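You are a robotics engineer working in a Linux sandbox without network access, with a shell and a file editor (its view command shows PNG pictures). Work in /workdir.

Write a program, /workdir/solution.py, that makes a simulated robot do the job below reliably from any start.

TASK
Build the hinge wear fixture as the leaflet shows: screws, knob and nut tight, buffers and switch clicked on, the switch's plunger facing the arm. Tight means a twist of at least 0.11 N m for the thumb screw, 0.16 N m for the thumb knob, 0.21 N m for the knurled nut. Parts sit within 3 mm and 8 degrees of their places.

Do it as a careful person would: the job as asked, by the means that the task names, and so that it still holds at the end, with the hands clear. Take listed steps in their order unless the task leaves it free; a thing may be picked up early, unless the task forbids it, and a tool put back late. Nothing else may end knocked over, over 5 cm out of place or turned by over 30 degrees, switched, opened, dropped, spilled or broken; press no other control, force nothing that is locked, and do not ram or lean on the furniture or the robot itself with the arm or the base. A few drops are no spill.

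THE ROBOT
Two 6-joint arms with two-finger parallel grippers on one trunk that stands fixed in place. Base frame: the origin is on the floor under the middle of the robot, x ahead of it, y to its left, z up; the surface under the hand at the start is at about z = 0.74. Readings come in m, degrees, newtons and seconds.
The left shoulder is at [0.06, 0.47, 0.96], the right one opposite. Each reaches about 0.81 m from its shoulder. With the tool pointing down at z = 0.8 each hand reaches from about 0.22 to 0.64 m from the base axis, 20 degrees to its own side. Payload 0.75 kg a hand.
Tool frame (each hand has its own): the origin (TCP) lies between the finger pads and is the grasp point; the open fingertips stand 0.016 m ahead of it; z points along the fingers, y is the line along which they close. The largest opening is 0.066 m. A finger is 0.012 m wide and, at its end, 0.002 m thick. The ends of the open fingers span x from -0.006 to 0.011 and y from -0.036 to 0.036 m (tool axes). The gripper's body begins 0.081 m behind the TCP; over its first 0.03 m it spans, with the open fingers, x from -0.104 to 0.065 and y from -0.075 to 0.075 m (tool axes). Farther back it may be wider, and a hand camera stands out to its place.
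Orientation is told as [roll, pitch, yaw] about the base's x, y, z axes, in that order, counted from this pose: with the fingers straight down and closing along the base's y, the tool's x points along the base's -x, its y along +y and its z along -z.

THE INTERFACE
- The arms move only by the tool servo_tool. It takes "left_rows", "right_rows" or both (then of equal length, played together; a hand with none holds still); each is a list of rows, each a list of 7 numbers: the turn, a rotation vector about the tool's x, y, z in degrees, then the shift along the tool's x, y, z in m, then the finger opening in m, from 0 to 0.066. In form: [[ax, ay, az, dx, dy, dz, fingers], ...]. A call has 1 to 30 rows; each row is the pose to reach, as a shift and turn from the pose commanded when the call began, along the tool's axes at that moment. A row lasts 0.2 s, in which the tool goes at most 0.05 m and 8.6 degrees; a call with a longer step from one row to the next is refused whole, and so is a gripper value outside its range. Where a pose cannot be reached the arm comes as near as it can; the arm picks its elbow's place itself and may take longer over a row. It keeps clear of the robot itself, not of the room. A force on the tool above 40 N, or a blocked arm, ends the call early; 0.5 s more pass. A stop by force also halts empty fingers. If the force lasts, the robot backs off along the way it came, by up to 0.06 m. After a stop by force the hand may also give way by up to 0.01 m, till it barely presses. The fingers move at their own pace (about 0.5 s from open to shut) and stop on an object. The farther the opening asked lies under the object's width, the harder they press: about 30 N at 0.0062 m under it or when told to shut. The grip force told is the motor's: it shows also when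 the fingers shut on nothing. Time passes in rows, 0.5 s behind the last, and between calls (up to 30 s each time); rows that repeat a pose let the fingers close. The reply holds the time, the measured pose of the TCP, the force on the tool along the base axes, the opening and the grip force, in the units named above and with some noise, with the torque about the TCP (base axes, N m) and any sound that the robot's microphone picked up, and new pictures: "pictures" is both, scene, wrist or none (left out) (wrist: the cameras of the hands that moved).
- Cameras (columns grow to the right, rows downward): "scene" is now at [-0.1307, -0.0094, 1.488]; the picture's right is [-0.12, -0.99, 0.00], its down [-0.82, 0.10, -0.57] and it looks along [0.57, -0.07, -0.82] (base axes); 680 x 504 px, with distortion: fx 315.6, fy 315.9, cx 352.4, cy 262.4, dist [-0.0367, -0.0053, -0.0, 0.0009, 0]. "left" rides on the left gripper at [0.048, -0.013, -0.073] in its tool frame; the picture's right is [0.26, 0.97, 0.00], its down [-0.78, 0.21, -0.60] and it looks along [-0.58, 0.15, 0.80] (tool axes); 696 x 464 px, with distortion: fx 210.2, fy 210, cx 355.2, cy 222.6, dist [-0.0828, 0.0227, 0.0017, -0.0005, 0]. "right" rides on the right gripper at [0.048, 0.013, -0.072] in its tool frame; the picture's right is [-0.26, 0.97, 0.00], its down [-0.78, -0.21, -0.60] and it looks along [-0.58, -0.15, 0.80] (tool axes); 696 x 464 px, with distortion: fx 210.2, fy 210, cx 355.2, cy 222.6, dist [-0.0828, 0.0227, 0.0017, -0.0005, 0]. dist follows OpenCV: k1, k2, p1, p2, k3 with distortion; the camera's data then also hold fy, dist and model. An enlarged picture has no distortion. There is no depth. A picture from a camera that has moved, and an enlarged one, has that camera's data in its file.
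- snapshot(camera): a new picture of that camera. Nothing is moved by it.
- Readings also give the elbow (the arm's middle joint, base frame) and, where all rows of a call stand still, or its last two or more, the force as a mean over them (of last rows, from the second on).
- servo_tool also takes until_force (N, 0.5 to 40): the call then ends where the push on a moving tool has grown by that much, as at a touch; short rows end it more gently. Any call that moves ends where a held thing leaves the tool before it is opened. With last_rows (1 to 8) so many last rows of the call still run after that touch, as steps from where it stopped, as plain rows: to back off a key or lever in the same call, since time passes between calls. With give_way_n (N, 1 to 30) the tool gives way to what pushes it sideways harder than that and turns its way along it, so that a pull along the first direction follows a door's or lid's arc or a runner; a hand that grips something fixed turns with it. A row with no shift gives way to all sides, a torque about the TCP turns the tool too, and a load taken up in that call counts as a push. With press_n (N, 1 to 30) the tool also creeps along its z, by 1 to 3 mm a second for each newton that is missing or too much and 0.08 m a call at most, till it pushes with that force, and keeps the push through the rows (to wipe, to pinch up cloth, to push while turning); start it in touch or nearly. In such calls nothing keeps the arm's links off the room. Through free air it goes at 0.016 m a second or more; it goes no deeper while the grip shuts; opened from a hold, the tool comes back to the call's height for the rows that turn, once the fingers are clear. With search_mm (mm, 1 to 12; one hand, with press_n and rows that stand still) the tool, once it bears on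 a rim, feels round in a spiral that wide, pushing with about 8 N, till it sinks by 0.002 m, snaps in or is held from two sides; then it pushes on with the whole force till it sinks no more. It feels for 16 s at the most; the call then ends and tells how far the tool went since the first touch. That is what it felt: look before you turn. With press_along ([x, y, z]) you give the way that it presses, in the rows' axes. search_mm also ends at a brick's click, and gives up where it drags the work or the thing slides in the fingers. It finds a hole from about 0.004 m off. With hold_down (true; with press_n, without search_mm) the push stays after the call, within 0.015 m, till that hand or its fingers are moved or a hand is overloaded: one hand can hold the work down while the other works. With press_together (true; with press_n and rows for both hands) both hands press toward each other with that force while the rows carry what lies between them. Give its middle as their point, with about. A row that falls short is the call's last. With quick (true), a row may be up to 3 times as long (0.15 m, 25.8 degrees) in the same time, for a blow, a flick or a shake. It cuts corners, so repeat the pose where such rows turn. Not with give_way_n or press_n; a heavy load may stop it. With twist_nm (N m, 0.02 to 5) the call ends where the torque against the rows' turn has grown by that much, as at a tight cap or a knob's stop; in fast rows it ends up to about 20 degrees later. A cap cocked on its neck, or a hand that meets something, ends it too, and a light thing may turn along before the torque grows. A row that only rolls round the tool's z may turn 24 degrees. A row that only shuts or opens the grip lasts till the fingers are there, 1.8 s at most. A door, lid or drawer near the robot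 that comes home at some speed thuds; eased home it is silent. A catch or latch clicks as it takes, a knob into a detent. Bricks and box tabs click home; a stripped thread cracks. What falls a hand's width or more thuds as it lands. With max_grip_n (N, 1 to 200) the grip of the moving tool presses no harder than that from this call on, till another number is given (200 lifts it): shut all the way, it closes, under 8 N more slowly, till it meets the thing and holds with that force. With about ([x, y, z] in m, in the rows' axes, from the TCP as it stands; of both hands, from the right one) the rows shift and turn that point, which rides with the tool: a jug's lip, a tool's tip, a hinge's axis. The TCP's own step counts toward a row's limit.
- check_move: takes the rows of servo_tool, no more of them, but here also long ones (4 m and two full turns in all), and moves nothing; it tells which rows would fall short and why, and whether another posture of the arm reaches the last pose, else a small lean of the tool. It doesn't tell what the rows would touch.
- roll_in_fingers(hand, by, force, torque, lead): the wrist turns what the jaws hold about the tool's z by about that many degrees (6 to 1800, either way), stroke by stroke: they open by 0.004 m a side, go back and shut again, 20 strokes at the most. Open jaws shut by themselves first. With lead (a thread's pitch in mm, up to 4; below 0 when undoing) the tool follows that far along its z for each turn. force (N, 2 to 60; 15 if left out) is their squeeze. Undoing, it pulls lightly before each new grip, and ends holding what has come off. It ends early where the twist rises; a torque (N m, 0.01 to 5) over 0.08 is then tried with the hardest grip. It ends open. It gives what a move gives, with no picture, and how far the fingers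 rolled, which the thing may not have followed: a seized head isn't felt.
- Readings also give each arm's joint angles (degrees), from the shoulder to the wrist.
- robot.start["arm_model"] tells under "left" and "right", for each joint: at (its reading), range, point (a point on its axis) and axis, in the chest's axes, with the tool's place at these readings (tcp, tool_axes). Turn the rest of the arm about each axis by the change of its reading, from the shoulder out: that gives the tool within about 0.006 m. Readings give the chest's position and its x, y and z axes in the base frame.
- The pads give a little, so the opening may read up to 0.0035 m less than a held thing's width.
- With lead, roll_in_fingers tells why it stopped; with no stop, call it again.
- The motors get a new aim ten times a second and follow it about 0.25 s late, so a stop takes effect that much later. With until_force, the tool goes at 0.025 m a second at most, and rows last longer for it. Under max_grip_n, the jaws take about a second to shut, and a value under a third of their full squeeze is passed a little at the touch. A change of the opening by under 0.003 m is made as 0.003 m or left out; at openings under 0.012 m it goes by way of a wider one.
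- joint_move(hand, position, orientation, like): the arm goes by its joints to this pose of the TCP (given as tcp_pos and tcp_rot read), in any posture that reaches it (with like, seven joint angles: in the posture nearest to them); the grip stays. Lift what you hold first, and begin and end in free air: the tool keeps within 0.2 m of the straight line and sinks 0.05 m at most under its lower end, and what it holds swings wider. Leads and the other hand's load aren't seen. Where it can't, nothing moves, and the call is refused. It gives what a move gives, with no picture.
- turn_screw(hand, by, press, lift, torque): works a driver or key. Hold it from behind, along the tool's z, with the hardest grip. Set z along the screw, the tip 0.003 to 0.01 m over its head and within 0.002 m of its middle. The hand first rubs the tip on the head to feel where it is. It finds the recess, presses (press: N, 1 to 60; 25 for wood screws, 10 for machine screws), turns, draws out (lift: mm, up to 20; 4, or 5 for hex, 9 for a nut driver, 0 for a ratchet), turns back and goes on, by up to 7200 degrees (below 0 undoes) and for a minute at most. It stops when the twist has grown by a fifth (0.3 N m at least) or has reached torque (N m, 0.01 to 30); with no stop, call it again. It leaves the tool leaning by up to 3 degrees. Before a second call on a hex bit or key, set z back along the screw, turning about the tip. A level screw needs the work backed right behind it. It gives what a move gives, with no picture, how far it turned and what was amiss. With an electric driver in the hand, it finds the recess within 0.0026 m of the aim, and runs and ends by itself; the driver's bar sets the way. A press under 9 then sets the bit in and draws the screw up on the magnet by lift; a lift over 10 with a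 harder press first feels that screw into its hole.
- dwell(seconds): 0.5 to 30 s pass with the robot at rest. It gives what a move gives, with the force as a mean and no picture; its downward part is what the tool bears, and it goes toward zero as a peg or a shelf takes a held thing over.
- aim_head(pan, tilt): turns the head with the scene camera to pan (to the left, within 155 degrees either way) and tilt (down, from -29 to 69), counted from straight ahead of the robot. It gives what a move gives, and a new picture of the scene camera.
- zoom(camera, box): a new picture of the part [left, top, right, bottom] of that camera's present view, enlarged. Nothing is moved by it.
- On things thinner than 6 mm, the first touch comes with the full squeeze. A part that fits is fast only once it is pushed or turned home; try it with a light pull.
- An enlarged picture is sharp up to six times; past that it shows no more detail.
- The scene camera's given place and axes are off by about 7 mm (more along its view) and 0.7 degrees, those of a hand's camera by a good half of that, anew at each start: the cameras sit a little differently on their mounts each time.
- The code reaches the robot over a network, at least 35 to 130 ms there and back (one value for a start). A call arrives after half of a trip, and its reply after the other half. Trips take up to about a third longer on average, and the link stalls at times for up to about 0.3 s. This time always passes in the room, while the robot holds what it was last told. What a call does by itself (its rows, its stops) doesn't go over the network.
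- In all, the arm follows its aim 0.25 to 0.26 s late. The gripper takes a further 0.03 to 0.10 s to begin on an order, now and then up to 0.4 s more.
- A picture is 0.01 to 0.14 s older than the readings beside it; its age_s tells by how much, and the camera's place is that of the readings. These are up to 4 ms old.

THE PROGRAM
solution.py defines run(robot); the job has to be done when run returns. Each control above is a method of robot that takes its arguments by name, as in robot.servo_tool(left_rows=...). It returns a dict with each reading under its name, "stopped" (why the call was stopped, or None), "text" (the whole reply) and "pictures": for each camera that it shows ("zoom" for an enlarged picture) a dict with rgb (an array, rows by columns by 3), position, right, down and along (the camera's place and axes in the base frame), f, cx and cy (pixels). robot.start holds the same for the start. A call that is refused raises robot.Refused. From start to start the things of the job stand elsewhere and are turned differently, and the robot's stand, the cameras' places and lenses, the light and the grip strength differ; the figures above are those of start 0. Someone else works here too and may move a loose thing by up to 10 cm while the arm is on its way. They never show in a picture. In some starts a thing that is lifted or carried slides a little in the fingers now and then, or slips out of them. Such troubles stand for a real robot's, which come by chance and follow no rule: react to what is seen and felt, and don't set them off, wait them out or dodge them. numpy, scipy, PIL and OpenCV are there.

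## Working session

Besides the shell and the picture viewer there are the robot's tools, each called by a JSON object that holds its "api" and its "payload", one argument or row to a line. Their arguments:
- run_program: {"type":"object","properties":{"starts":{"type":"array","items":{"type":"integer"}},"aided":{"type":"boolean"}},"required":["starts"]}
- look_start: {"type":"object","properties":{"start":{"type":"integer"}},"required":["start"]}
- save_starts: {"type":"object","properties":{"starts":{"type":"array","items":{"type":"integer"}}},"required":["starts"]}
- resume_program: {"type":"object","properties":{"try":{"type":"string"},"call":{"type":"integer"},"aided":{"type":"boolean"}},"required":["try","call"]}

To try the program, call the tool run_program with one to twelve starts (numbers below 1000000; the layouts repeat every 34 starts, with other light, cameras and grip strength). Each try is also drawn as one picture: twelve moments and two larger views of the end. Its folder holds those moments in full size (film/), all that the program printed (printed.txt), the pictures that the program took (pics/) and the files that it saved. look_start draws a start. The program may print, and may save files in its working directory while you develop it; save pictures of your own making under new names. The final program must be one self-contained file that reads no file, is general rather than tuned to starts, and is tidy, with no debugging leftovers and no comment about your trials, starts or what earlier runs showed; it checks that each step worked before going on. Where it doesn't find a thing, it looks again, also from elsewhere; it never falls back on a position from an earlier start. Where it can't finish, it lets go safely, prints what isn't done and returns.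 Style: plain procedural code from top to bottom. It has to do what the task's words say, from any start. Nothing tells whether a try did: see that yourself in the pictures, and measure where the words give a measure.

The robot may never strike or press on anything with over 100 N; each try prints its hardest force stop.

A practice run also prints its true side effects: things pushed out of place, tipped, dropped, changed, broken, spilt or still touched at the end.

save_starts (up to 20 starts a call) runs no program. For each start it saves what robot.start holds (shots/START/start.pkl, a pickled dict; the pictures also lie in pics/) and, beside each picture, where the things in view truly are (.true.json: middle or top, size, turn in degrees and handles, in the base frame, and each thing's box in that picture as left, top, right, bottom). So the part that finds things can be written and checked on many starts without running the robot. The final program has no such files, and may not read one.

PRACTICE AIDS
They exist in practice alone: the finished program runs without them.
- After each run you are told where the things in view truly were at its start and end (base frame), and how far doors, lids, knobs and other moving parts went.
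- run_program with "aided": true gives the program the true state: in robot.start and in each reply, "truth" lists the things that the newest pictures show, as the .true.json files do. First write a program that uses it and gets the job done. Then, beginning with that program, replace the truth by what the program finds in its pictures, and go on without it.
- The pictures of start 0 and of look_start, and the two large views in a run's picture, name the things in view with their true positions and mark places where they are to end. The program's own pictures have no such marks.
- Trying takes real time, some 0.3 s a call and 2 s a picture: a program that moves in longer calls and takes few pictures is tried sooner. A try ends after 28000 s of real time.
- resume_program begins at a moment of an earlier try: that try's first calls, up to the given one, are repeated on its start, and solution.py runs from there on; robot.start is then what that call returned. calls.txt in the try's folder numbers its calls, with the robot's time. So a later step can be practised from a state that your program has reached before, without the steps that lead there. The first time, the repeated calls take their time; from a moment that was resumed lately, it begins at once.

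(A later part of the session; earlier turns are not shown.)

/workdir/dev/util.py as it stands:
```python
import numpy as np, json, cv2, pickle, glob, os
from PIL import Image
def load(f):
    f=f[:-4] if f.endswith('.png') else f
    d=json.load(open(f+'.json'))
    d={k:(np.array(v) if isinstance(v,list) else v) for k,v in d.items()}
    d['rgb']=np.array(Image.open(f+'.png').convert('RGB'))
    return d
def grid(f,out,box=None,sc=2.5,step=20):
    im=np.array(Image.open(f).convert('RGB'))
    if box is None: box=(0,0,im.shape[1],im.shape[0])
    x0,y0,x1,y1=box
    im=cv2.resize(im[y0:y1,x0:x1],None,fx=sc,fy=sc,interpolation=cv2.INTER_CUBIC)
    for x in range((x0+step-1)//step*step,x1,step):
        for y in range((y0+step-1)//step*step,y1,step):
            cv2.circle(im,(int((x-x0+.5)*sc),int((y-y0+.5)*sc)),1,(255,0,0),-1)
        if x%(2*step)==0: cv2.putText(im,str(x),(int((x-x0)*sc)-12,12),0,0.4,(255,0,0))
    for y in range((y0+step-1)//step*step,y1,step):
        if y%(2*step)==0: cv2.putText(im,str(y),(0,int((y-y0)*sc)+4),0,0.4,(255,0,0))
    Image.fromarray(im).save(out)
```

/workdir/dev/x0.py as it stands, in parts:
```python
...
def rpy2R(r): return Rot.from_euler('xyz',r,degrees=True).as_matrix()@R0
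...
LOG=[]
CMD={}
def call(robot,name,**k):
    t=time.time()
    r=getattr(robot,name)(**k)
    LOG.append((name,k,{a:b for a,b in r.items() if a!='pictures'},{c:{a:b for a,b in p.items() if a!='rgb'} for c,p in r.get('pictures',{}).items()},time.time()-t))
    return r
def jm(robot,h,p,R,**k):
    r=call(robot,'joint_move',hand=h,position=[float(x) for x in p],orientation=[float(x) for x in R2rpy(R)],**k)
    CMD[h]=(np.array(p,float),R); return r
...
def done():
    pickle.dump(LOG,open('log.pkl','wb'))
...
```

```bash
cd /workdir/dev; cat > vis0.py <<'E'
import numpy as np, cv2
from scipy.spatial import ConvexHull
from scipy.spatial.transform import Rotation as Rot
def pose(R=np.eye(3),p=(0,0,0)):
    T=np.eye(4); T[:3,:3]=R; T[:3,3]=p; return T
def inv(T): return pose(T[:3,:3].T,-T[:3,:3].T@T[:3,3])
def apply(T,X): return np.asarray(X)@T[:3,:3].T+T[:3,3]
def turn(axis,deg): return Rot.from_euler(axis,deg,degrees=True).as_matrix()
def piece(v,flat=False):
    v=np.asarray(v,float)/1000
    h=ConvexHull(v)
    E=[]
    for f,(s,nb) in enumerate(zip(h.simplices,h.neighbors)):
        for k in range(3):
            if nb[k]>f and h.equations[f,:3]@h.equations[nb[k],:3]<1-1e-9:
                E.append((s[(k+1)%3],s[(k+2)%3],f,nb[k]))
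    return dict(v=v,eq=h.equations,planes=np.unique(h.equations.round(7),axis=0),edges=np.array(E),mid=v.mean(0))
def boxv(x0,x1,y0,y1,z0,z1,c=0):
    if c==0: return [(x,y,z) for x in (x0,x1) for y in (y0,y1) for z in (z0,z1)]
    return boxv(x0,x1,y0+c,y1-c,z0+c,z1-c)+boxv(x0+c,x1-c,y0,y1,z0+c,z1-c)+boxv(x0+c,x1-c,y0+c,y1-c,z0,z1)
def ring(r,z,x=0,y=0,n=32):
    a=np.arange(n)*2*np.pi/n
    return np.c_[x+r*np.cos(a),y+r*np.sin(a),np.full(n,z)]
def cylv(r,z0,z1,c=0,x=0,y=0):
    L=[(r,z0),(r,z1)] if c==0 else [(r-c,z0),(r,z0+c),(r,z1-c),(r-c,z1)]
    return np.vstack([ring(a,b,x,y) for a,b in L])
def mark(v,normal=(0,0,1)):
    v=np.asarray(v,float)/1000
    return dict(v=v,normal=np.array(normal,float),mid=v.mean(0))
def hidden(pieces,eye,X,margin=-0.0002):
    out=np.zeros(len(X),bool)
    for p in pieces:
        if 'planes' not in p: continue
        n,d=p['planes'][:,:3],p['planes'][:,3]-margin
        a=n@eye+d; b=X@n.T+d
        with np.errstate(divide='ignore',invalid='ignore'):
            s=a/(a-b)
        t0=np.where((a>0),np.where(b<0,s,2),0).max(1)
        t1=np.where((a<=0)&(b>0),s,1).min(1)
        out|=t0<t1
    return out
def outline(model,eye,step):
    out=[]
    for k,p in enumerate(model):
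        if 'edges' in p:
            front=p['eq'][:,:3]@eye+p['eq'][:,3]>0
            e=p['edges']; e=e[front[e[:,2]]!=front[e[:,3]]]
            ia,ib=e[:,0],e[:,1]
        elif (eye-p['mid'])@p['normal']>0.2*np.linalg.norm(eye-p['mid']):
            ia=np.arange(len(p['v'])); ib=np.roll(ia,-1)
        else: continue
        a,b=p['v'][ia],p['v'][ib]
        m=np.cross(a-eye,b-eye); L=np.linalg.norm(m,axis=1)
        m=m/L[:,None]*np.sign(m@(eye-p['mid']))[:,None]
        L=L/np.linalg.norm(a-eye,axis=1)/np.linalg.norm(b-eye,axis=1)
        c=np.cumsum(L); s=np.arange(step/2,c[-1],step)
        i=np.searchsorted(c,s); fr=1-(c[i]-s)/L[i]
        out.append(np.c_[a[i]+(b[i]-a[i])*fr[:,None],m[i],np.full(len(i),k),ia[i],ib[i],fr])
    out=np.vstack(out)
    return out[~hidden(model,eye,out[:,:3])]
def view(p):
    R=np.stack([p['right'],p['down'],p['along']],1); u,_,vt=np.linalg.svd(R)
    g=np.log(cv2.GaussianBlur(p['rgb'].astype(np.float32),(0,0),0.8)+25)
    lum=g.mean(2); 
    feat=np.dstack([lum,2*(g[...,0]-g[...,2]),2*(g[...,1]-(g[...,0]+g[...,2])/2)])
    return dict(T=pose(u@vt,p['position']),f=p['f'],c=np.array([p['cx'],p['cy']]),rgb=p['rgb'],feat=feat)
def pix(v,Xc): return Xc[...,:2]/Xc[...,2:]*v['f']+v['c']
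def twist(x):
    return pose(Rot.from_rotvec(x[:3]).as_matrix(),x[3:])
def profiles(v,uv,n,reach):
    s=np.arange(-reach-1,reach+2)
    t=np.c_[-n[:,1],n[:,0]]
    acc=0
    for k in (-2,0,2):
        q=(uv[:,None]+n[:,None]*s[None,:,None]+k*t[:,None]).astype(np.float32)
        acc=acc+cv2.remap(v['feat'],q[...,0],q[...,1],cv2.INTER_LINEAR,borderMode=cv2.BORDER_REPLICATE)/3
    return acc
def measure(v,model,M,reach,blockers=(),step=5):
    """M: object in camera frame"""
    eye=inv(M)[:3,3]
    S=outline(model,eye,step/v['f'])
    Xc=apply(M,S[:,:3]); uv=pix(v,Xc); h,w=v['rgb'].shape[:2]
    ok=(Xc[:,2]>0.01)&(uv[:,0]>3)&(uv[:,0]<w-4)&(uv[:,1]>3)&(uv[:,1]<h-4)
    for mod,B,mg in blockers:
        Bi=inv(B); ok[ok]&=~hidden(mod,Bi[:3,3],apply(Bi,Xc[ok]),mg)
    S,uv=S[ok],uv[ok]
    n=(S[:,3:6]@M[:3,:3].T)[:,:2]; n/=np.linalg.norm(n,axis=1)[:,None]
    if len(S)==0: return S,uv,n,np.zeros((0,2*reach+1))
    P=profiles(v,uv,n,reach)
    G=np.linalg.norm(P[:,2:]-P[:,:-2],axis=2)
    return S,uv,n,G
def peaks(G):
    r=G.shape[1]//2
    a,b,c=G[:,:-2],G[:,1:-1],G[:,2:]
    pk=(b>a)&(b>=c)&(b>0.04)
    off=np.arange(-r+1,r)+0.5*(a-c)/np.minimum(a-2*b+c,-1e-9)*pk
    return off,np.where(pk,b,0)
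def fit(v,model,M,basis,reach=30,blockers=(),sched=(8,4,2,1.2,1)):
    """basis: k x 6 twists in camera frame, 1 sigma each"""
    x=np.zeros(len(basis)); M0=M
    def jac(S,n,M):
        Xc=apply(M,S[:,:3])
        d=np.cross(basis[None,:,:3],Xc[:,None])+basis[None,:,3:]
        g=np.c_[n,-(n*Xc[:,:2]).sum(1)/Xc[:,2]]*(v['f']/Xc[:,2:])
        return np.einsum('nk,njk->nj',g,d)
    if reach:
        S,uv,n,G=measure(v,model,M,reach,blockers)
        G=np.minimum(G,0.25); G=cv2.GaussianBlur(cv2.dilate(G,np.ones((1,5))),(7,1),2)
        g=np.arange(-reach*0.7,reach*0.7+1,2); D=np.stack(np.meshgrid(g,g),-1).reshape(-1,2)
        idx=np.clip(np.rint(D@n.T).astype(int)+reach,0,2*reach)
        best=D[G[np.arange(len(n)),idx].sum(1).argmax()]
        J=jac(S,n,M); x=np.linalg.solve(J.T@J/100+np.eye(len(x)),J.T@(n@best)/100)
        M=twist(x@basis)@M
    for s in sched:
        S,uv,n,G=measure(v,model,M,int(3*s+2),blockers)
        off,st=peaks(G); J=jac(S,n,M); dx=np.zeros(len(x))
        for it in range(4):
            e=off-(J@dx)[:,None]
            w=np.minimum(st,0.3)*np.exp(-0.5*(e/s)**2)
            tot=w.sum(1); wt=tot/(tot+0.05); r=(w*off).sum(1)/(tot+1e-9)
            W=wt/(s*s*4)
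            H=(J*W[:,None]).T@J+np.eye(len(x))
            dx=np.linalg.solve(H,(J*W[:,None]).T@r-x)
        x=x+dx; M=twist(dx@basis)@M
    return M,dict(S=S,uv=uv,n=n,r=r-J@dx,wt=wt,J=J,x=x,cov=np.linalg.inv(H),good=float((wt>0.5).mean()))
def free(c,sr,st):
    B=[np.r_[a*sr,np.cross(c,a*sr)] for a in np.eye(3)]+[np.r_[0,0,0,a*st] for a in np.eye(3)]
    return np.array(B)
def draw(v,info,sc=1.5):
    im=cv2.resize(v['rgb'],None,fx=sc,fy=sc,interpolation=cv2.INTER_CUBIC)
    for u,w in zip(info['uv'],info['wt']):
        cv2.circle(im,tuple(int(a) for a in ((u+.5)*sc-.5)*16),12,(0,255,0) if w>0.5 else (255,0,0),-1,cv2.LINE_AA,4)
    return im
E
cat > g2.py <<'E'
from util import *
from vis0 import *
import sys
P=dict(t=12,c=1,bx0=-141,bx1=-53,bw=30,bh=40.5,bz=36.5,bi=0.8,hx=-124,hy=20,hr=3,sx0=-3,sx1=43,sy0=39.5,sy1=66.5,sh=53,si=0.8,rx0=73,rx1=97,rw=24.4,rh=67,rz=59,ri=18.5,px=128,py=50,ph=66,ps=53,pr=7.5,pr2=3.5)
def verts(g):
    g=type('G',(),g)
    V=[boxv(-155,155,-75,75,0,g.t,g.c),
       boxv(g.bx0+g.bi,g.bx1-g.bi,-g.bw+g.bi,g.bw-g.bi,g.t,g.bz)+boxv(g.bx0,g.bx1,-g.bw,g.bw,g.bh-0.5,g.bh),
       boxv(g.sx0+g.si,g.sx1-g.si,g.sy0+g.si,g.sy1-g.si,g.t,g.t+20)+boxv(g.sx0,g.sx1,g.sy0,g.sy1,g.sh-0.5,g.sh),
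       boxv(g.rx0,g.rx1,-g.rw+0.5,g.rw-0.5,g.t,g.rz),boxv(g.rx0,g.rx1,g.ri,g.rw,g.rz,g.rh),boxv(g.rx0,g.rx1,-g.rw,-g.ri,g.rz,g.rh)]
    for s in (1,-1):
        V+=[cylv(g.pr,g.t-1,g.ps,0.8,g.px,s*g.py),cylv(g.pr2,g.ps-1,g.ph,1,g.px,s*g.py)]
    return V,[ring(g.hr,g.bz,g.hx,s*g.hy) for s in (1,-1)]
def model(g):
    V,K=verts(g)
    m=[piece(v) for v in V]+[mark(k) for k in K]
    m[1].pop('planes')
    m.append(dict(piece(boxv(g['bx0']+1,g['bx1']-1,-g['bw']+1,g['bw']-1,g['t'],g['bz']-.1)),edges=np.zeros((0,4),int)))
    return m
if __name__=='__main__':
    L=pickle.load(open('../runs/004_start0/log.pkl','rb'))
    Z=[(L[i-1][2],l[1]['camera']) for i,l in enumerate(L) if l[0]=='zoom']
    fs=sorted(glob.glob('../runs/004_start0/pics/*zoom.png'))
    F=pose(turn('z',-90),(0.505,0,0.74))
    m=model(P)[:-1]
    ims=[]
    for f,(r,h) in list(zip(fs,Z))[:12]:
        v=view(load(f)); M=inv(v['T'])@F
        M2,info=fit(v,m,M,free(np.array([0,0,0.08]),0.05,0.01),reach=60,sched=(16,12,8,4,2,1.2,1))
        E=inv(v['T'])@F@inv(M2)
        print(f[-12:],h,round(info['good'],2),np.degrees(Rot.from_matrix(E[:3,:3]).as_rotvec()).round(2),(E[:3,3]*1000).round(1))
        ims.append(cv2.resize(draw(v,info,1)[:460],None,fx=0.75,fy=0.75,interpolation=cv2.INTER_AREA))
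    Image.fromarray(np.vstack([np.hstack(ims[i:i+4]) for i in (0,4,8)]) if ims[0].shape==ims[1].shape else np.vstack([np.hstack([m[:340,:510] for m in ims[i:i+4]]) for i in (0,4,8)])).save('/tmp/m.png')
E
time python3 g2.py
```

```text
004_zoom.png scene 0.94 [-0.15  0.35 -0.21] [ -0.9  10.6 -16.1]
007_zoom.png left 0.7 [ 0.53 -1.43  1.66] [3.3 4.4 5.6]
011_zoom.png left 0.84 [ 0.65 -0.27  2.7 ] [3.1 2.8 6.9]
014_zoom.png left 0.79 [-1.25 -1.94  1.4 ] [ 2.3 -5.8  2.6]
018_zoom.png left 0.84 [ 2.82 -0.72  1.89] [5.9 5.4 7.2]
022_zoom.png left 0.97 [ 0.92 -1.57  1.25] [ 3.7 -2.9  1.5]
026_zoom.png left 0.82 [-1.57 -0.44  2.57] [-2.4 -5.3  6.5]
029_zoom.png left 0.7 [-0.16 -2.57  1.03] [ 5.3 -5.8  1.8]
033_zoom.png left 0.89 [-1.04 -0.53  2.56] [-1.  -2.7  2.2]
036_zoom.png left 0.72 [0.06 0.44 3.19] [-2.5  0.9  6.7]
040_zoom.png left 0.79 [-2.51 -0.16  1.86] [ 0.8 -8.  -4.4]
043_zoom.png left 0.42 [-0.41 -0.87  1.75] [ 4.2 -0.8  7.1]
real	0m2.882s
user	0m3.709s
sys	0m0.136s
```

View /tmp/m.png

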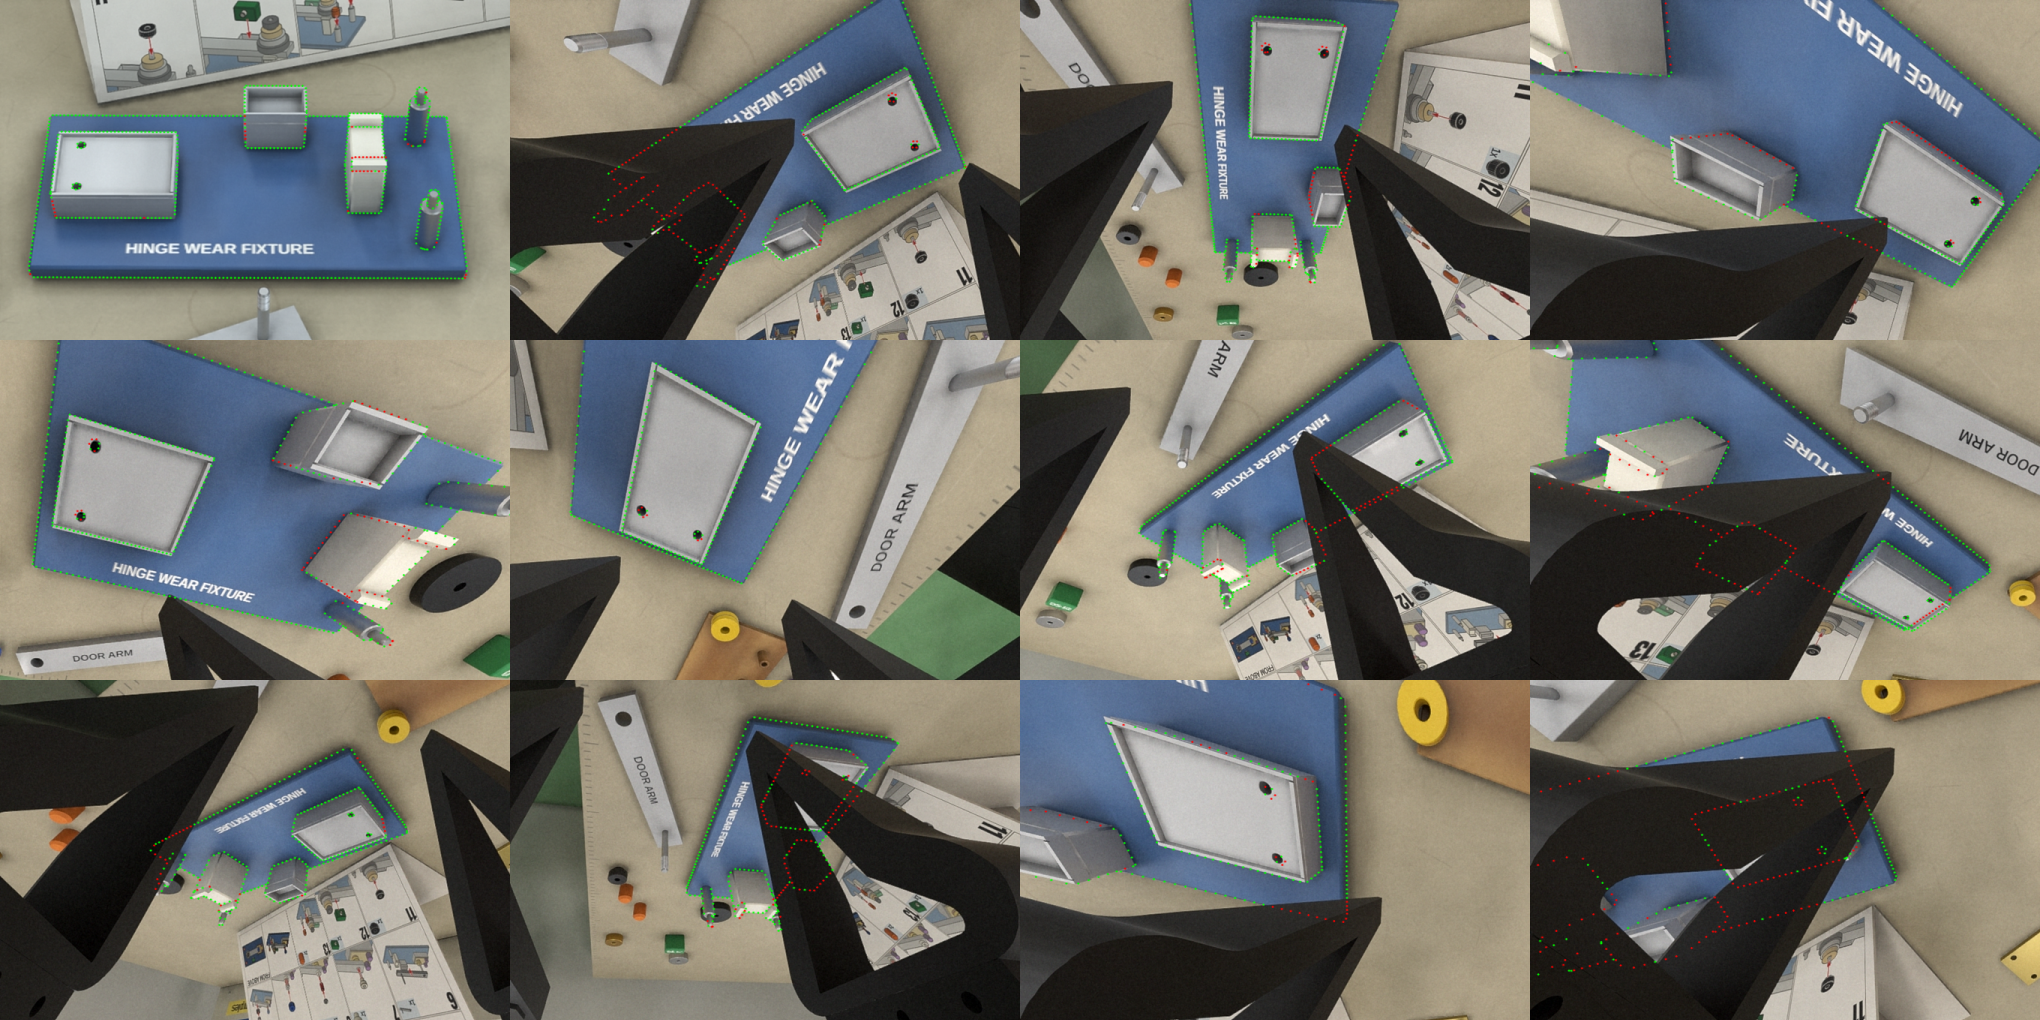

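```bash
cd /workdir/dev; cat > ba.py <<'E'
from vis0 import *
def refine(views,Ms,bases,model,P,keys,rounds=(3,2,1.5,1.2,1,1),blockers=None,prior=2.0,verbose=True):
    P=dict(P)
    for s in rounds:
        m=model(P); D=[]
        for k in keys:
            m2=model(dict(P,**{k:P[k]+0.01})); D.append([(b['v']-a['v'])/0.01 for a,b in zip(m,m2)])
        H=np.eye(len(keys))/prior**2; g=np.zeros(len(keys)); rs=[]
        for i,v in enumerate(views):
            Ms[i],I=fit(v,m,Ms[i],bases[i](Ms[i]),reach=0,sched=(s*1.5,s),blockers=blockers[i] if blockers else ())
            S=I['S']; k,ia,ib=S[:,6:9].astype(int).T; fr=S[:,9:10]
            Xc=apply(Ms[i],S[:,:3]); n=I['n']
            gg=np.c_[n,-(n*Xc[:,:2]).sum(1)/Xc[:,2]]*(v['f']/Xc[:,2:])@Ms[i][:3,:3]
            A=np.zeros((len(S),len(keys)))
            for j in range(len(keys)):
                for kk in np.unique(k):
                    q=k==kk; d=D[j][kk]
                    A[q,j]=((d[ia[q]]*(1-fr[q])+d[ib[q]]*fr[q])*gg[q]).sum(1)
            W=I['wt']/(4*s*s); J=I['J']
            Hp=(J*W[:,None]).T@J+np.eye(J.shape[1]); C=(A*W[:,None]).T@J
            H+=(A*W[:,None]).T@A-C@np.linalg.solve(Hp,C.T)
            g+=(A*W[:,None]).T@I['r']-C@np.linalg.solve(Hp,(J*W[:,None]).T@I['r'])
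            rs.append(I['r'][I['wt']>0.5])
        d=np.linalg.solve(H,g)
        for k,x in zip(keys,d): P[k]=round(float(P[k]+x),2)
    sd=np.sqrt(np.diag(np.linalg.inv(H)))
    if verbose: print('rms',np.concatenate(rs).std().round(3),' '.join(f'{k}={P[k]}({s:.2f})' for k,s in zip(keys,sd)))
    return P,Ms
E
cat > g3.py <<'E'
from g2 import *
from ba import refine
L=pickle.load(open('../runs/004_start0/log.pkl','rb'))
Z=[(L[i-1][2],l[1]['camera']) for i,l in enumerate(L) if l[0]=='zoom']
fs=sorted(glob.glob('../runs/004_start0/pics/*zoom.png'))
F=pose(turn('z',-90),(0.505,0,0.74))
mod=lambda P:model(P)[:-1]
m=mod(P)
V=[view(load(f)) for f in fs]; Ms=[];keep=[]
for i,v in enumerate(V):
    M2,info=fit(v,m,inv(v['T'])@F,free(np.array([0,0,0.08]),0.05,0.01),reach=60,sched=(16,12,8,4,2,1.2,1))
    Ms.append(M2)
    if info['good']>0.6: keep.append(i)
print(len(keep))
B=lambda M:free(np.array([0,0,0.08]),0.05,0.01)
P2,M2=refine([V[i] for i in keep],[Ms[i] for i in keep],[B]*len(keep),mod,P,list(P),rounds=(4,3,3,2,2,1.5,1.2,1,1,1))
print(P2)
m=mod(P2); out=[]
for i,v in enumerate(V):
    M,info=fit(v,m,inv(v['T'])@F,B(0),reach=60,sched=(16,12,8,4,2,1.2,1))
    r,h=Z[i]
    C=F@inv(M); E=inv(v['T'])@C
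    out.append((h,r,v['T'],C,info['good'],info['cov']))
    if h!='scene': print(i,h[0],round(info['good'],2),r[h+'_joint angles'],np.degrees(Rot.from_matrix(E[:3,:3]).as_rotvec()).round(2),(E[:3,3]*1000).round(1))
pickle.dump(out,open('cal0.pkl','wb'))
ims=[draw(V[i],fit(V[i],m,Ms[i],B(0),reach=0,sched=(4,2,1))[1],1.4) for i in (4,15,22,23)]
Image.fromarray(np.vstack([np.hstack(ims[:2]),np.hstack(ims[2:])])).save('/tmp/m.png')
E
time python3 g3.py
```

```text
32
rms 0.399 t=14.46(0.23) c=2.76(0.14) bx0=-141.02(0.12) bx1=-53.14(0.12) bw=30.97(0.07) bh=41.0(0.23) bz=37.87(0.27) bi=-0.16(0.09) hx=-123.11(0.16) hy=20.04(0.13) hr=2.8(0.09) sx0=-3.31(0.13) sx1=43.36(0.12) sy0=37.67(0.12) sy1=66.36(0.10) sh=53.4(0.24) si=0.28(0.12) rx0=73.06(0.10) rx1=97.2(0.10) rw=25.17(0.05) rh=67.41(0.22) rz=60.02(0.22) ri=19.75(0.09) px=128.19(0.09) py=49.99(0.06) ph=65.47(0.30) ps=53.82(0.26) pr=7.82(0.04) pr2=3.82(0.06)
{'t': 14.46, 'c': 2.76, 'bx0': -141.02, 'bx1': -53.14, 'bw': 30.97, 'bh': 41.0, 'bz': 37.87, 'bi': -0.16, 'hx': -123.11, 'hy': 20.04, 'hr': 2.8, 'sx0': -3.31, 'sx1': 43.36, 'sy0': 37.67, 'sy1': 66.36, 'sh': 53.4, 'si': 0.28, 'rx0': 73.06, 'rx1': 97.2, 'rw': 25.17, 'rh': 67.41, 'rz': 60.02, 'ri': 19.75, 'px': 128.19, 'py': 49.99, 'ph': 65.47, 'ps': 53.82, 'pr': 7.82, 'pr2': 3.82}
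1 l 0.74 [39.8, 43.8, 0.0, 54.5, 0.1, 83.2, -0.1] [-1.55 -0.6   2.32] [-0.5 -4.6  4.3]
2 l 0.92 [39.8, 43.8, 0.0, 54.5, -0.1, 82.8, -59.9] [0.28 0.49 3.  ] [-0.6  1.   6.2]
3 l 0.96 [39.8, 44.0, 0.0, 54.1, -0.1, 83.1, 59.8] [-1.5  -1.99  1.1 ] [ 3.2 -7.1  2.1]
4 l 0.97 [39.8, 44.0, 0.0, 54.3, -0.1, 82.9, -139.9] [ 2.4  -0.79  2.12] [5.9 3.6 5.8]
5 l 1.0 [39.8, 44.1, 0.0, 54.3, 0.1, 82.8, 139.8] [ 1.26 -2.61  0.68] [ 8.4 -1.7  2.9]
6 l 0.83 [55.4, 36.7, 0.0, 69.7, -0.1, 76.0, 0.3] [-1.51 -0.49  2.53] [-2.3 -4.1  5.6]
7 l 0.72 [55.4, 36.6, 0.0, 69.8, 0.0, 75.9, 89.7] [-0.4  -2.47  0.95] [ 4.2 -6.7  0.9]
8 l 0.88 [43.1, 15.4, 0.0, 103.6, 0.0, 62.8, 0.1] [-1.13 -0.65  2.56] [-0.6 -2.4  2.2]
9 l 0.77 [43.0, 15.3, 0.0, 103.6, -0.1, 62.9, -49.9] [-0.02  0.16  3.15] [-0.8  1.3  5.6]
10 l 0.93 [26.6, 31.2, 0.0, 76.8, 0.1, 73.0, 29.8] [-1.56 -1.26  1.88] [ 2.  -4.5  2.5]
11 l 0.41 [26.7, 48.2, 0.0, 48.7, 0.0, 104.2, 0.2] [-1.56 -1.02  1.7 ] [ 3.6 -5.7  7.9]
12 l 0.93 [45.7, 48.2, 0.0, 51.3, 0.1, 51.9, -0.1] [-1.28 -1.23  2.54] [-1.7 -3.1  2.6]
13 l 0.69 [45.7, 48.2, 0.0, 51.9, 0.0, 51.0, -160.1] [ 2.19 -1.27  2.48] [8.6 5.1 4.1]
14 l 0.91 [43.8, 34.9, 0.0, 89.2, -1.0, 13.4, 1.1] [-0.95 -1.71  2.5 ] [-3.3 -1.2  0.4]
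15 l 0.89 [43.7, 34.8, 0.0, 89.4, 0.4, 13.0, 164.4] [ 1.94 -1.83  2.6 ] [12.   2.4  0.8]
16 l 0.8 [44.9, 36.1, 0.0, 77.9, -0.1, 52.0, 0.1] [-1.28 -0.86  2.63] [-1.9 -3.4  3.3]
17 l 0.82 [44.9, 45.5, 0.0, 37.9, -0.1, 97.7, -0.1] [-1.33 -0.08  2.15] [-3.1 -3.5  4.3]
18 l 0.74 [39.7, 45.1, 0.0, 54.1, -0.1, 82.8, 0.1] [-1.42 -0.74  2.22] [ 0.2 -4.   4.5]
19 r 0.75 [40.1, 43.5, 0.0, 55.1, -0.1, 82.8, -0.1] [-0.37 -1.83  4.86] [ 3.7 -5.9  2.8]
20 r 0.88 [39.9, 43.9, 0.0, 54.4, -0.1, 82.9, -59.6] [-1.19 -2.76  4.09] [ 4.6 -4.6  3.8]
21 r 0.9 [39.9, 44.0, 0.0, 54.4, 0.0, 82.8, 59.9] [ 1.18 -1.99  4.77] [ 2.1 -4.5  1.8]
22 r 0.92 [39.9, 44.1, 0.0, 54.8, -0.1, 82.1, -139.7] [-0.11 -4.19  3.17] [ 3.4 -2.7  4.6]
23 r 0.88 [39.9, 44.1, 0.0, 54.3, 0.1, 82.8, 139.9] [ 1.64 -3.52  3.64] [ 1.5 -2.9  2.6]
24 r 0.71 [55.3, 36.7, 0.0, 69.5, 0.0, 76.0, 0.2] [-0.42 -1.9   4.94] [ 5.2 -4.8  2. ]
25 r 0.47 [55.4, 36.4, 0.0, 70.0, 0.1, 75.6, 89.7] [ 1.05 -3.15  2.63] [ 2.5 -4.7 -2.8]
26 r 0.75 [43.0, 15.2, 0.0, 103.6, 0.1, 62.8, -0.2] [-0.29 -2.09  5.05] [ 4.5 -5.6  1.6]
27 r 0.52 [43.0, 15.2, 0.0, 103.6, -0.1, 62.7, -49.8] [-1.44 -2.18  4.32] [ 1.7 -9.2  0.3]
28 r 0.93 [26.6, 31.3, 0.0, 76.9, 0.0, 73.0, 29.6] [ 0.31 -2.08  4.89] [ 2.9 -5.4  2.7]
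29 r 0.24 [26.6, 48.2, 0.0, 48.8, 0.0, 104.1, 0.1] [1.14 0.07 0.56] [-5.  -1.   4.8]
30 r 0.93 [45.7, 48.3, 0.0, 51.3, 0.0, 52.0, -0.1] [-0.48 -2.44  5.04] [ 4.3 -4.2  1.3]
31 r 0.58 [45.6, 48.3, 0.0, 51.7, 0.0, 51.2, -159.7] [ 0.68 -4.32  3.74] [ 3.3 -1.3  2.2]
32 r 0.9 [43.7, 34.8, 0.0, 89.3, 0.3, 13.4, -0.7] [-0.49 -3.14  5.05] [ 4.  -3.   1.3]
33 r 0.76 [43.7, 34.7, 0.0, 89.4, 0.2, 13.0, 164.6] [ 1.35 -3.76  4.47] [ 3.7 -1.   1. ]
34 r 0.73 [45.0, 36.2, 0.0, 77.7, -0.2, 52.5, 0.2] [-0.4  -2.3   5.12] [ 4.6 -4.7  1.7]
35 r 0.81 [45.1, 45.2, 0.0, 38.9, 0.0, 97.0, 0.0] [-0.29 -1.77  4.71] [ 4.  -5.1  1.8]
36 r 0.72 [39.9, 45.0, 0.0, 54.2, -0.1, 82.7, 0.0] [-0.42 -1.86  4.78] [ 3.6 -5.9  2.8]
real	0m14.697s
user	0m18.602s
sys	0m0.325s
```

View /tmp/m.png

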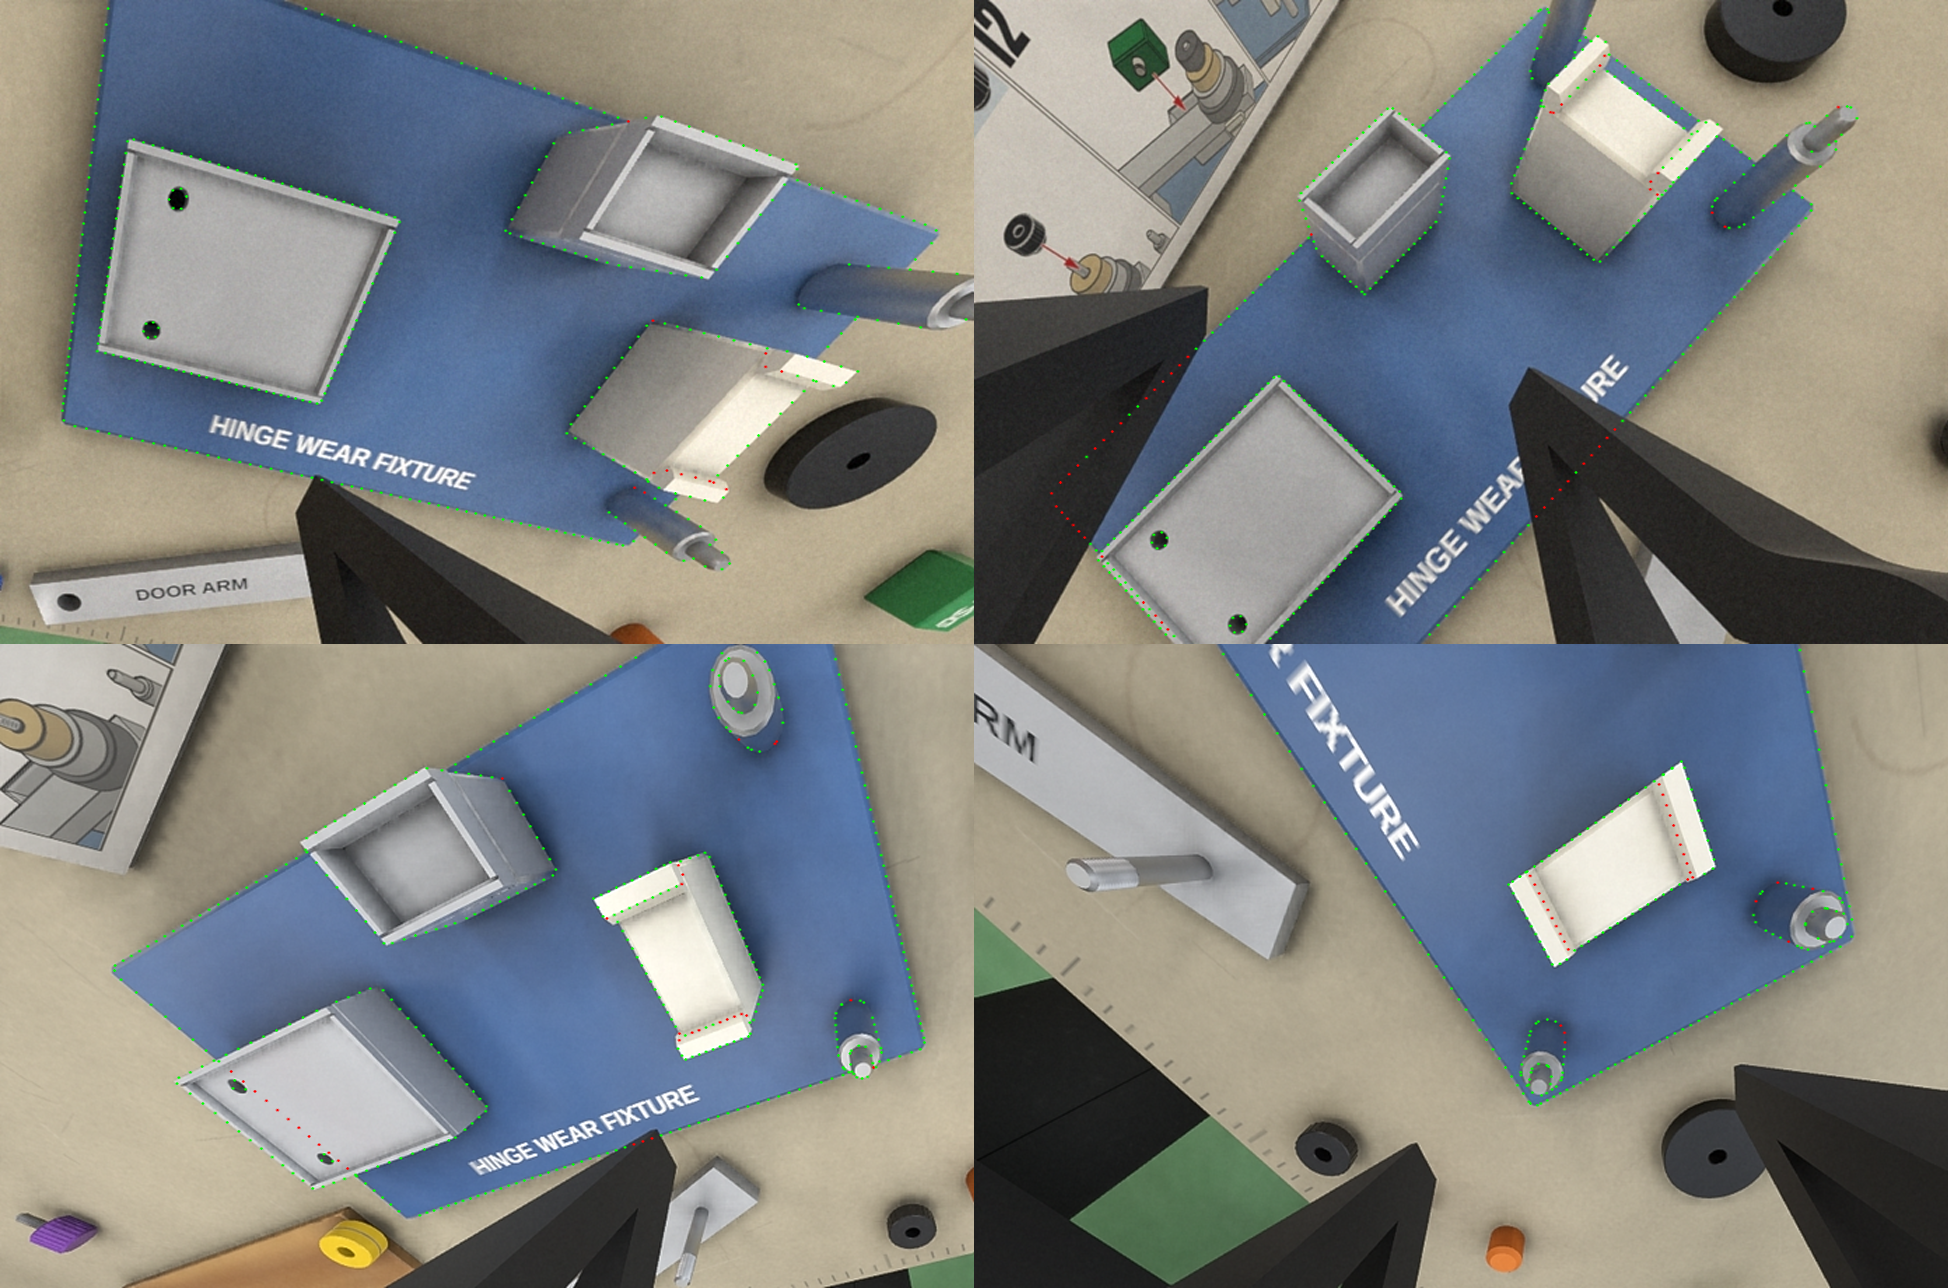

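```bash
cd /workdir/dev; python3 - <<'E'
s=open('vis0.py').read()
s=s.replace("""    g=np.log(cv2.GaussianBlur(p['rgb'].astype(np.float32),(0,0),0.8)+25)
    lum=g.mean(2); ""","""    g=cv2.GaussianBlur(p['rgb'].astype(np.float32),(0,0),0.8)
    lum=g.mean(2)""")
s=s.replace("feat=np.dstack([lum,2*(g[...,0]-g[...,2]),2*(g[...,1]-(g[...,0]+g[...,2])/2)])","feat=np.dstack([lum,1.0*(g[...,0]-g[...,2]),1.2*(g[...,1]-(g[...,0]+g[...,2])/2)])")
s=s.replace("G=np.linalg.norm(P[:,2:]-P[:,:-2],axis=2)","G=np.linalg.norm(P[:,2:]-P[:,:-2],axis=2)/(P[:,:,0].mean(1)[:,None]+40)")
open('vis0.py','w').write(s)
s=open('g2.py').read()
s=s.replace("P=dict(t=12,c=1,","P=dict(z0=2,t=16,c=1.5,").replace("boxv(-155,155,-75,75,0,g.t,g.c)","boxv(-155,155,-75,75,g.z0,g.t,g.c)")
s=s.replace("bw=30,bh=40.5,bz=36.5,bi=0.8,hx=-124","bw=31,bh=42.5,bz=39.5,bi=0,hx=-123").replace("sy0=39.5,sy1=66.5,sh=53,si=0.8","sy0=37.7,sy1=66.3,sh=55,si=0.3").replace("rw=24.4,rh=67,rz=59,ri=18.5,px=128,py=50,ph=66,ps=53,pr=7.5,pr2=3.5","rw=25,rh=69,rz=61,ri=19.5,px=128,py=50,ph=67,ps=55,pr=8,pr2=4")
open('g2.py','w').write(s)
s=open('g3.py').read()
s=s.replace("list(P),rounds","[k for k in P if k!='rh'],rounds").replace("    if h!='scene': print","    if 0: print").replace("print(P2)","")
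open('g3.py','w').write(s)
E
python3 g3.py
cat > kin.py <<'E'
from vis0 import *
SH={'left':np.array([0.06,0.47,0.96]),'right':np.array([0.06,-0.47,0.96])}
def qof(r,h):
    a=np.array(r[h+'_joint angles'])[[0,1,3,4,5,6]]
    return a*([-1,1,1,-1,1,-1] if h=='left' else 1)
def fk(h,q,full=False):
    R=turn('z',q[0]); A=[np.array([0,0,1.]),R[:,1],R[:,1]]; P=[SH[h],SH[h]]
    R=R@turn('y',q[1]); p=SH[h]+R@[0.06,0,0.3]; P.append(p)
    R=R@turn('y',q[2]); p=p+R@[0,0,0.3]; A.append(R[:,2]); P+=[p,p,p]
    R=R@turn('z',q[3]); A.append(R[:,1]); R=R@turn('y',q[4]); A.append(R[:,2]); R=R@turn('z',q[5])
    T=pose(R,p+R@[0,0,0.2])
    return (T,np.array(A),np.array(P)) if full else T
R0=np.diag([-1.,1,-1])
def tcp(r,h): return pose(Rot.from_euler('xyz',r[h+'_tcp_rot'],degrees=True).as_matrix()@R0,r[h+'_tcp_pos'])
def dif(A,B):
    E=inv(A)@B
    return np.r_[Rot.from_matrix(E[:3,:3]).as_rotvec(degrees=True),E[:3,3]*1000]
def grav(h,q):
    T,A,P=fk(h,q,True)
    ms=[(0.8,(P[1]+P[2])/2,1),(0.8,(P[2]+P[3])/2,2),(0.9,P[3]+T[:3,:3]@[0,0,0.08],5)]
    return np.array([sum(np.cross(c-P[j],[0,0,-9.8*m])@A[j] for m,c,k in ms if k>=j) for j in range(6)])
E
cat > e1.py <<'E'
from kin import *
import pickle,sys
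from scipy.optimize import least_squares
np.set_printoptions(precision=2,suppress=True,linewidth=200)
D=pickle.load(open('cal0.pkl','rb'))
for h in ('left','right'):
    d=[x for x in D if x[0]==h and x[4]>0.6]
    print(h,'fk vs tcp',np.mean([dif(fk(h,qof(x[1],h)),tcp(x[1],h)) for x in d],0),np.std([dif(fk(h,qof(x[1],h)),tcp(x[1],h)) for x in d],0))
    X=inv(tcp(d[0][1],h))@d[0][2]; print(X[:3,3]*1000,np.std([dif(X,inv(tcp(x[1],h))@x[2]) for x in d],0))
    for name,mask in (('tool',[0]*6+[1]*6+[0]*9),('tool+q',[1]*12+[0]*9),('tool+q+g',[1]*15+[0]*6),('tool+q+base',[1]*12+[0]*3+[1]*6),('all',[1]*21)):
        mask=np.array(mask)
        def res(x):
            y=x*mask; o=[]
            for _,r,Cg,C,g,cov in d:
                q=qof(r,h); G=grav(h,q)
                q2=q+y[:6]+np.r_[0,y[12]*G[1],y[13]*G[2],0,y[14]*G[4],0]
                B=pose(p=SH[h])@twist(np.r_[np.radians(y[15:18]),y[18:21]/1000])@pose(p=-SH[h])
                Xe=twist(np.r_[np.radians(y[6:9]),y[9:12]/1000])
                Tp=B@fk(h,q2)@inv(fk(h,q))@Cg@inv(X)@Xe
                o.append(dif(Tp,C@inv(X))*[3,3,3,1,1,1])
            return np.r_[np.ravel(o),x*0.02]
        s=least_squares(res,np.zeros(21))
        e=s.fun[:-21].reshape(-1,6)/[3,3,3,1,1,1]
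        print(name,'rms',np.sqrt((e**2).mean(0)),'q',s.x[:6],'tool',s.x[6:12],'g',s.x[12:15],'base',s.x[15:])
    print(e)
E
python3 e1.py
```

```text
31
rms 0.354 z0=1.67(0.24) t=16.2(0.16) c=2.8(0.14) bx0=-140.78(0.12) bx1=-53.23(0.13) bw=30.8(0.08) bh=42.54(0.20) bz=39.52(0.24) bi=-0.2(0.09) hx=-123.0(0.16) hy=20.02(0.12) hr=3.01(0.09) sx0=-3.26(0.14) sx1=43.32(0.13) sy0=37.71(0.13) sy1=66.31(0.11) sh=54.89(0.19) si=0.3(0.13) rx0=73.23(0.10) rx1=97.0(0.11) rw=25.05(0.05) rz=61.61(0.15) ri=19.77(0.09) px=128.15(0.10) py=49.98(0.06) ph=67.0(0.26) ps=55.19(0.24) pr=7.83(0.05) pr2=3.84(0.07)
left fk vs tcp [-0.   -0.05 -0.03  0.02 -0.03 -0.58] [0.05 0.04 0.05 0.27 0.28 0.27]
[ 47.16 -12.82 -71.95] [0.07 0.04 0.05 0.49 0.57 0.35]
tool rms [1.15 1.33 0.36 2.58 3.84 1.25] q [0. 0. 0. 0. 0. 0.] tool [-0.58 -0.21  2.4  -0.97  0.45  2.2 ] g [0. 0. 0.] base [0. 0. 0. 0. 0. 0.]
tool+q rms [0.23 0.17 0.08 1.16 0.65 0.75] q [-0.84 -0.69  1.25  1.39 -1.97 48.21] tool [  0.06   0.48 -47.14   0.71   0.84   2.76] g [0. 0. 0.] base [0. 0. 0. 0. 0. 0.]
tool+q+g rms [0.22 0.21 0.08 0.79 0.58 0.68] q [-0.84 -0.86 -1.05  1.38 -2.04 40.23] tool [  0.05   0.53 -39.15   0.56   1.06   3.79] g [-0.01  0.68 -0.05] base [0. 0. 0. 0. 0. 0.]
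tool+q+base rms [0.09 0.12 0.05 0.25 0.26 0.37] q [-0.16  0.17 -0.11  1.12 -1.79 -7.14] tool [-0.14  0.46  8.78 -0.83  2.21  2.82] g [-0.  0.  0.] base [ 0.29 -0.   -0.17 -7.19 -0.21  2.59]
all rms [0.09 0.11 0.05 0.25 0.28 0.37] q [-0.17  0.53 -0.41  1.12 -1.92 -6.31] tool [-0.14  0.46  7.94 -0.78  2.2   3.18] g [-0.03  0.09  0.05] base [ 0.28 -0.02 -0.15 -7.37 -0.05  3.98]
[[-0.23 -0.29  0.11  0.65 -0.64  0.43]
 [ 0.01 -0.   -0.01  0.05 -0.1   0.19]
 [-0.   -0.13 -0.03  0.33  0.03  0.  ]
 [ 0.08 -0.01  0.04  0.06  0.04  0.08]
 [ 0.03  0.01 -0.03 -0.09 -0.17 -0.22]
 [-0.03 -0.1   0.06  0.15  0.57  0.69]
 [-0.06  0.14  0.05 -0.44 -0.23 -0.46]
 [ 0.12  0.08  0.    0.06  0.34 -0.53]
 [ 0.07  0.   -0.06 -0.46  0.04  0.29]
 [ 0.01  0.05 -0.05  0.05 -0.29 -0.21]
 [ 0.18 -0.1   0.05 -0.08  0.41  0.35]
 [-0.07  0.06  0.01 -0.07 -0.06 -0.4 ]
 [-0.03  0.16 -0.11 -0.09  0.   -0.43]
 [-0.03  0.02  0.07  0.02  0.24  0.15]
 [-0.06  0.03 -0.05 -0.16 -0.    0.4 ]
 [ 0.08  0.17 -0.05 -0.09 -0.03 -0.48]
 [-0.08 -0.08  0.02  0.11 -0.16  0.15]]
right fk vs tcp [-0.01 -0.05  0.03  0.02 -0.04 -0.61] [0.03 0.06 0.06 0.32 0.42 0.44]
[ 47.79  12.62 -72.5 ] [0.05 0.07 0.05 0.31 0.33 0.28]
tool rms [0.84 0.81 0.33 1.22 1.72 0.88] q [0. 0. 0. 0. 0. 0.] tool [-0.67 -0.23  5.23  1.8   0.61  2.76] g [0. 0. 0.] base [0. 0. 0. 0. 0. 0.]
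tool+q rms [0.15 0.13 0.05 0.54 0.5  0.75] q [-0.09 -0.7   0.98  1.06 -1.13  4.74] tool [-0.14  0.25  0.02  2.06 -0.98  4.61] g [0. 0. 0.] base [0. 0. 0. 0. 0. 0.]
tool+q+g rms [0.15 0.14 0.05 0.36 0.46 0.65] q [-0.09 -1.07 -0.1   1.07 -1.15 -7.58] tool [-0.15  0.23 12.34  2.03 -0.46  5.12] g [ 0.03  0.33 -0.06] base [0. 0. 0. 0. 0. 0.]
tool+q+base rms [0.08 0.08 0.04 0.19 0.24 0.38] q [-0.09 -0.55  0.05  0.78 -1.06  8.02] tool [-0.07  0.31 -3.32  2.03 -1.16  4.12] g [-0. -0.  0.] base [-0.13  0.7  -0.11 -3.38 -1.05  1.73]
all rms [0.08 0.09 0.04 0.18 0.22 0.34] q [-0.09 -1.27  0.77  0.77 -0.84  7.66] tool [-0.07  0.32 -2.97  2.   -1.12  3.7 ] g [ 0.06 -0.2   0.02] base [-0.13  0.71 -0.11 -3.1  -0.75 -0.64]
[[ 0.01 -0.01  0.01 -0.02  0.03  0.15]
 [ 0.   -0.05 -0.07  0.15  0.17 -0.33]
 [ 0.07  0.06  0.03 -0.25 -0.06  0.16]
 [-0.06  0.03  0.   -0.01 -0.03  0.21]
 [ 0.05 -0.09 -0.02  0.02 -0.27  0.21]
 [-0.07  0.17  0.05  0.27 -0.01 -0.58]
 [ 0.13 -0.12  0.06  0.09  0.5   0.34]
 [ 0.16 -0.02 -0.03  0.27  0.32 -0.06]
 [-0.04 -0.01  0.04 -0.15 -0.2   0.29]
 [-0.02  0.05 -0.06 -0.17  0.02  0.27]
 [-0.02 -0.04 -0.02  0.05  0.02  0.09]
 [-0.15  0.14  0.02 -0.35 -0.1  -0.82]
 [-0.07 -0.1  -0.01  0.11 -0.38  0.07]]
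```

```bash
cd /workdir/dev; sed -i 's/T=pose(R,p+R@\[0,0,0.2\])/T=pose(R,p+R@[0,0,0.1994])/' kin.py; cat > xk.py <<'E'
def qgo(robot,h,q,n=1,hold=0,g=0.066,**k):
    q0=CMD[h+'q']; T0=fk(h,q0); rows=[]
    for s in list(np.arange(1,n+1)/n)+[1]*hold:
        d=dif(T0,fk(h,q0+(q-q0)*s)); rows.append([*d[:3].tolist(),*(d[3:]/1000).tolist(),g])
    CMD[h+'q']=q.copy()
    r=call(robot,'servo_tool',**{h+'_rows':rows},**k); LOG[-1][1]['q']=q.copy(); LOG[-1][1]['h']=h
    return r
def qjm(robot,h,q):
    T=fk(h,q); r=jm(robot,h,T[:3,3],T[:3,:3]); CMD[h+'q']=np.array(q,float); LOG[-1][1]['q']=np.array(q,float); LOG[-1][1]['h']=h; return r
E
(cat x0.py vis0.py; grep -v "^from vis0" kin.py; cat xk.py) > ../solution.py; cat >> ../solution.py <<'E'
def run(robot):
    jm(robot,'right',[0.30,-0.50,1.05],rpy2R([0,0,0]))
    h='left'; q0=np.array([-30.,30,76,0,74,0]); qjm(robot,h,q0)
    for j,st in enumerate((0.08,0.2,0.15,0.1,0.1,0.1)):
        q=q0.copy()
        for s in [1]*9+[-1]*18+[1]*9:
            q[j]+=s*st; qgo(robot,h,q); LOG[-1][1]['j']=j
    rng=np.random.default_rng(0)
    for h in ('left','right'):
        sg=1 if h=='left' else -1
        qjm(robot,h,q0*[sg,1,1,1,1,1])
        for i in range(9):
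            while 1:
                q=np.array([rng.uniform(-40,0)*sg,rng.uniform(-10,60),rng.uniform(30,130),rng.uniform(-20,20),0,rng.uniform(-90,90)]); q[4]=180-q[1]-q[2]-rng.uniform(-10,50)
                T=fk(h,q)
                if 0.9<T[2,3]<0.98 and T[0,3]<0.58 and q[4]>15: break
            qgo(robot,h,q,n=28); 
            for s in (1,-1):
                qgo(robot,h,q+s*2.0,n=6); qgo(robot,h,q,n=8); LOG[-1][1]['s']=-s
                r=call(robot,'dwell',seconds=2)
        jm(robot,h,[0.30,0.50*sg,1.05],rpy2R([0,0,0]))
    done()
E
```

```text
(no output)
```

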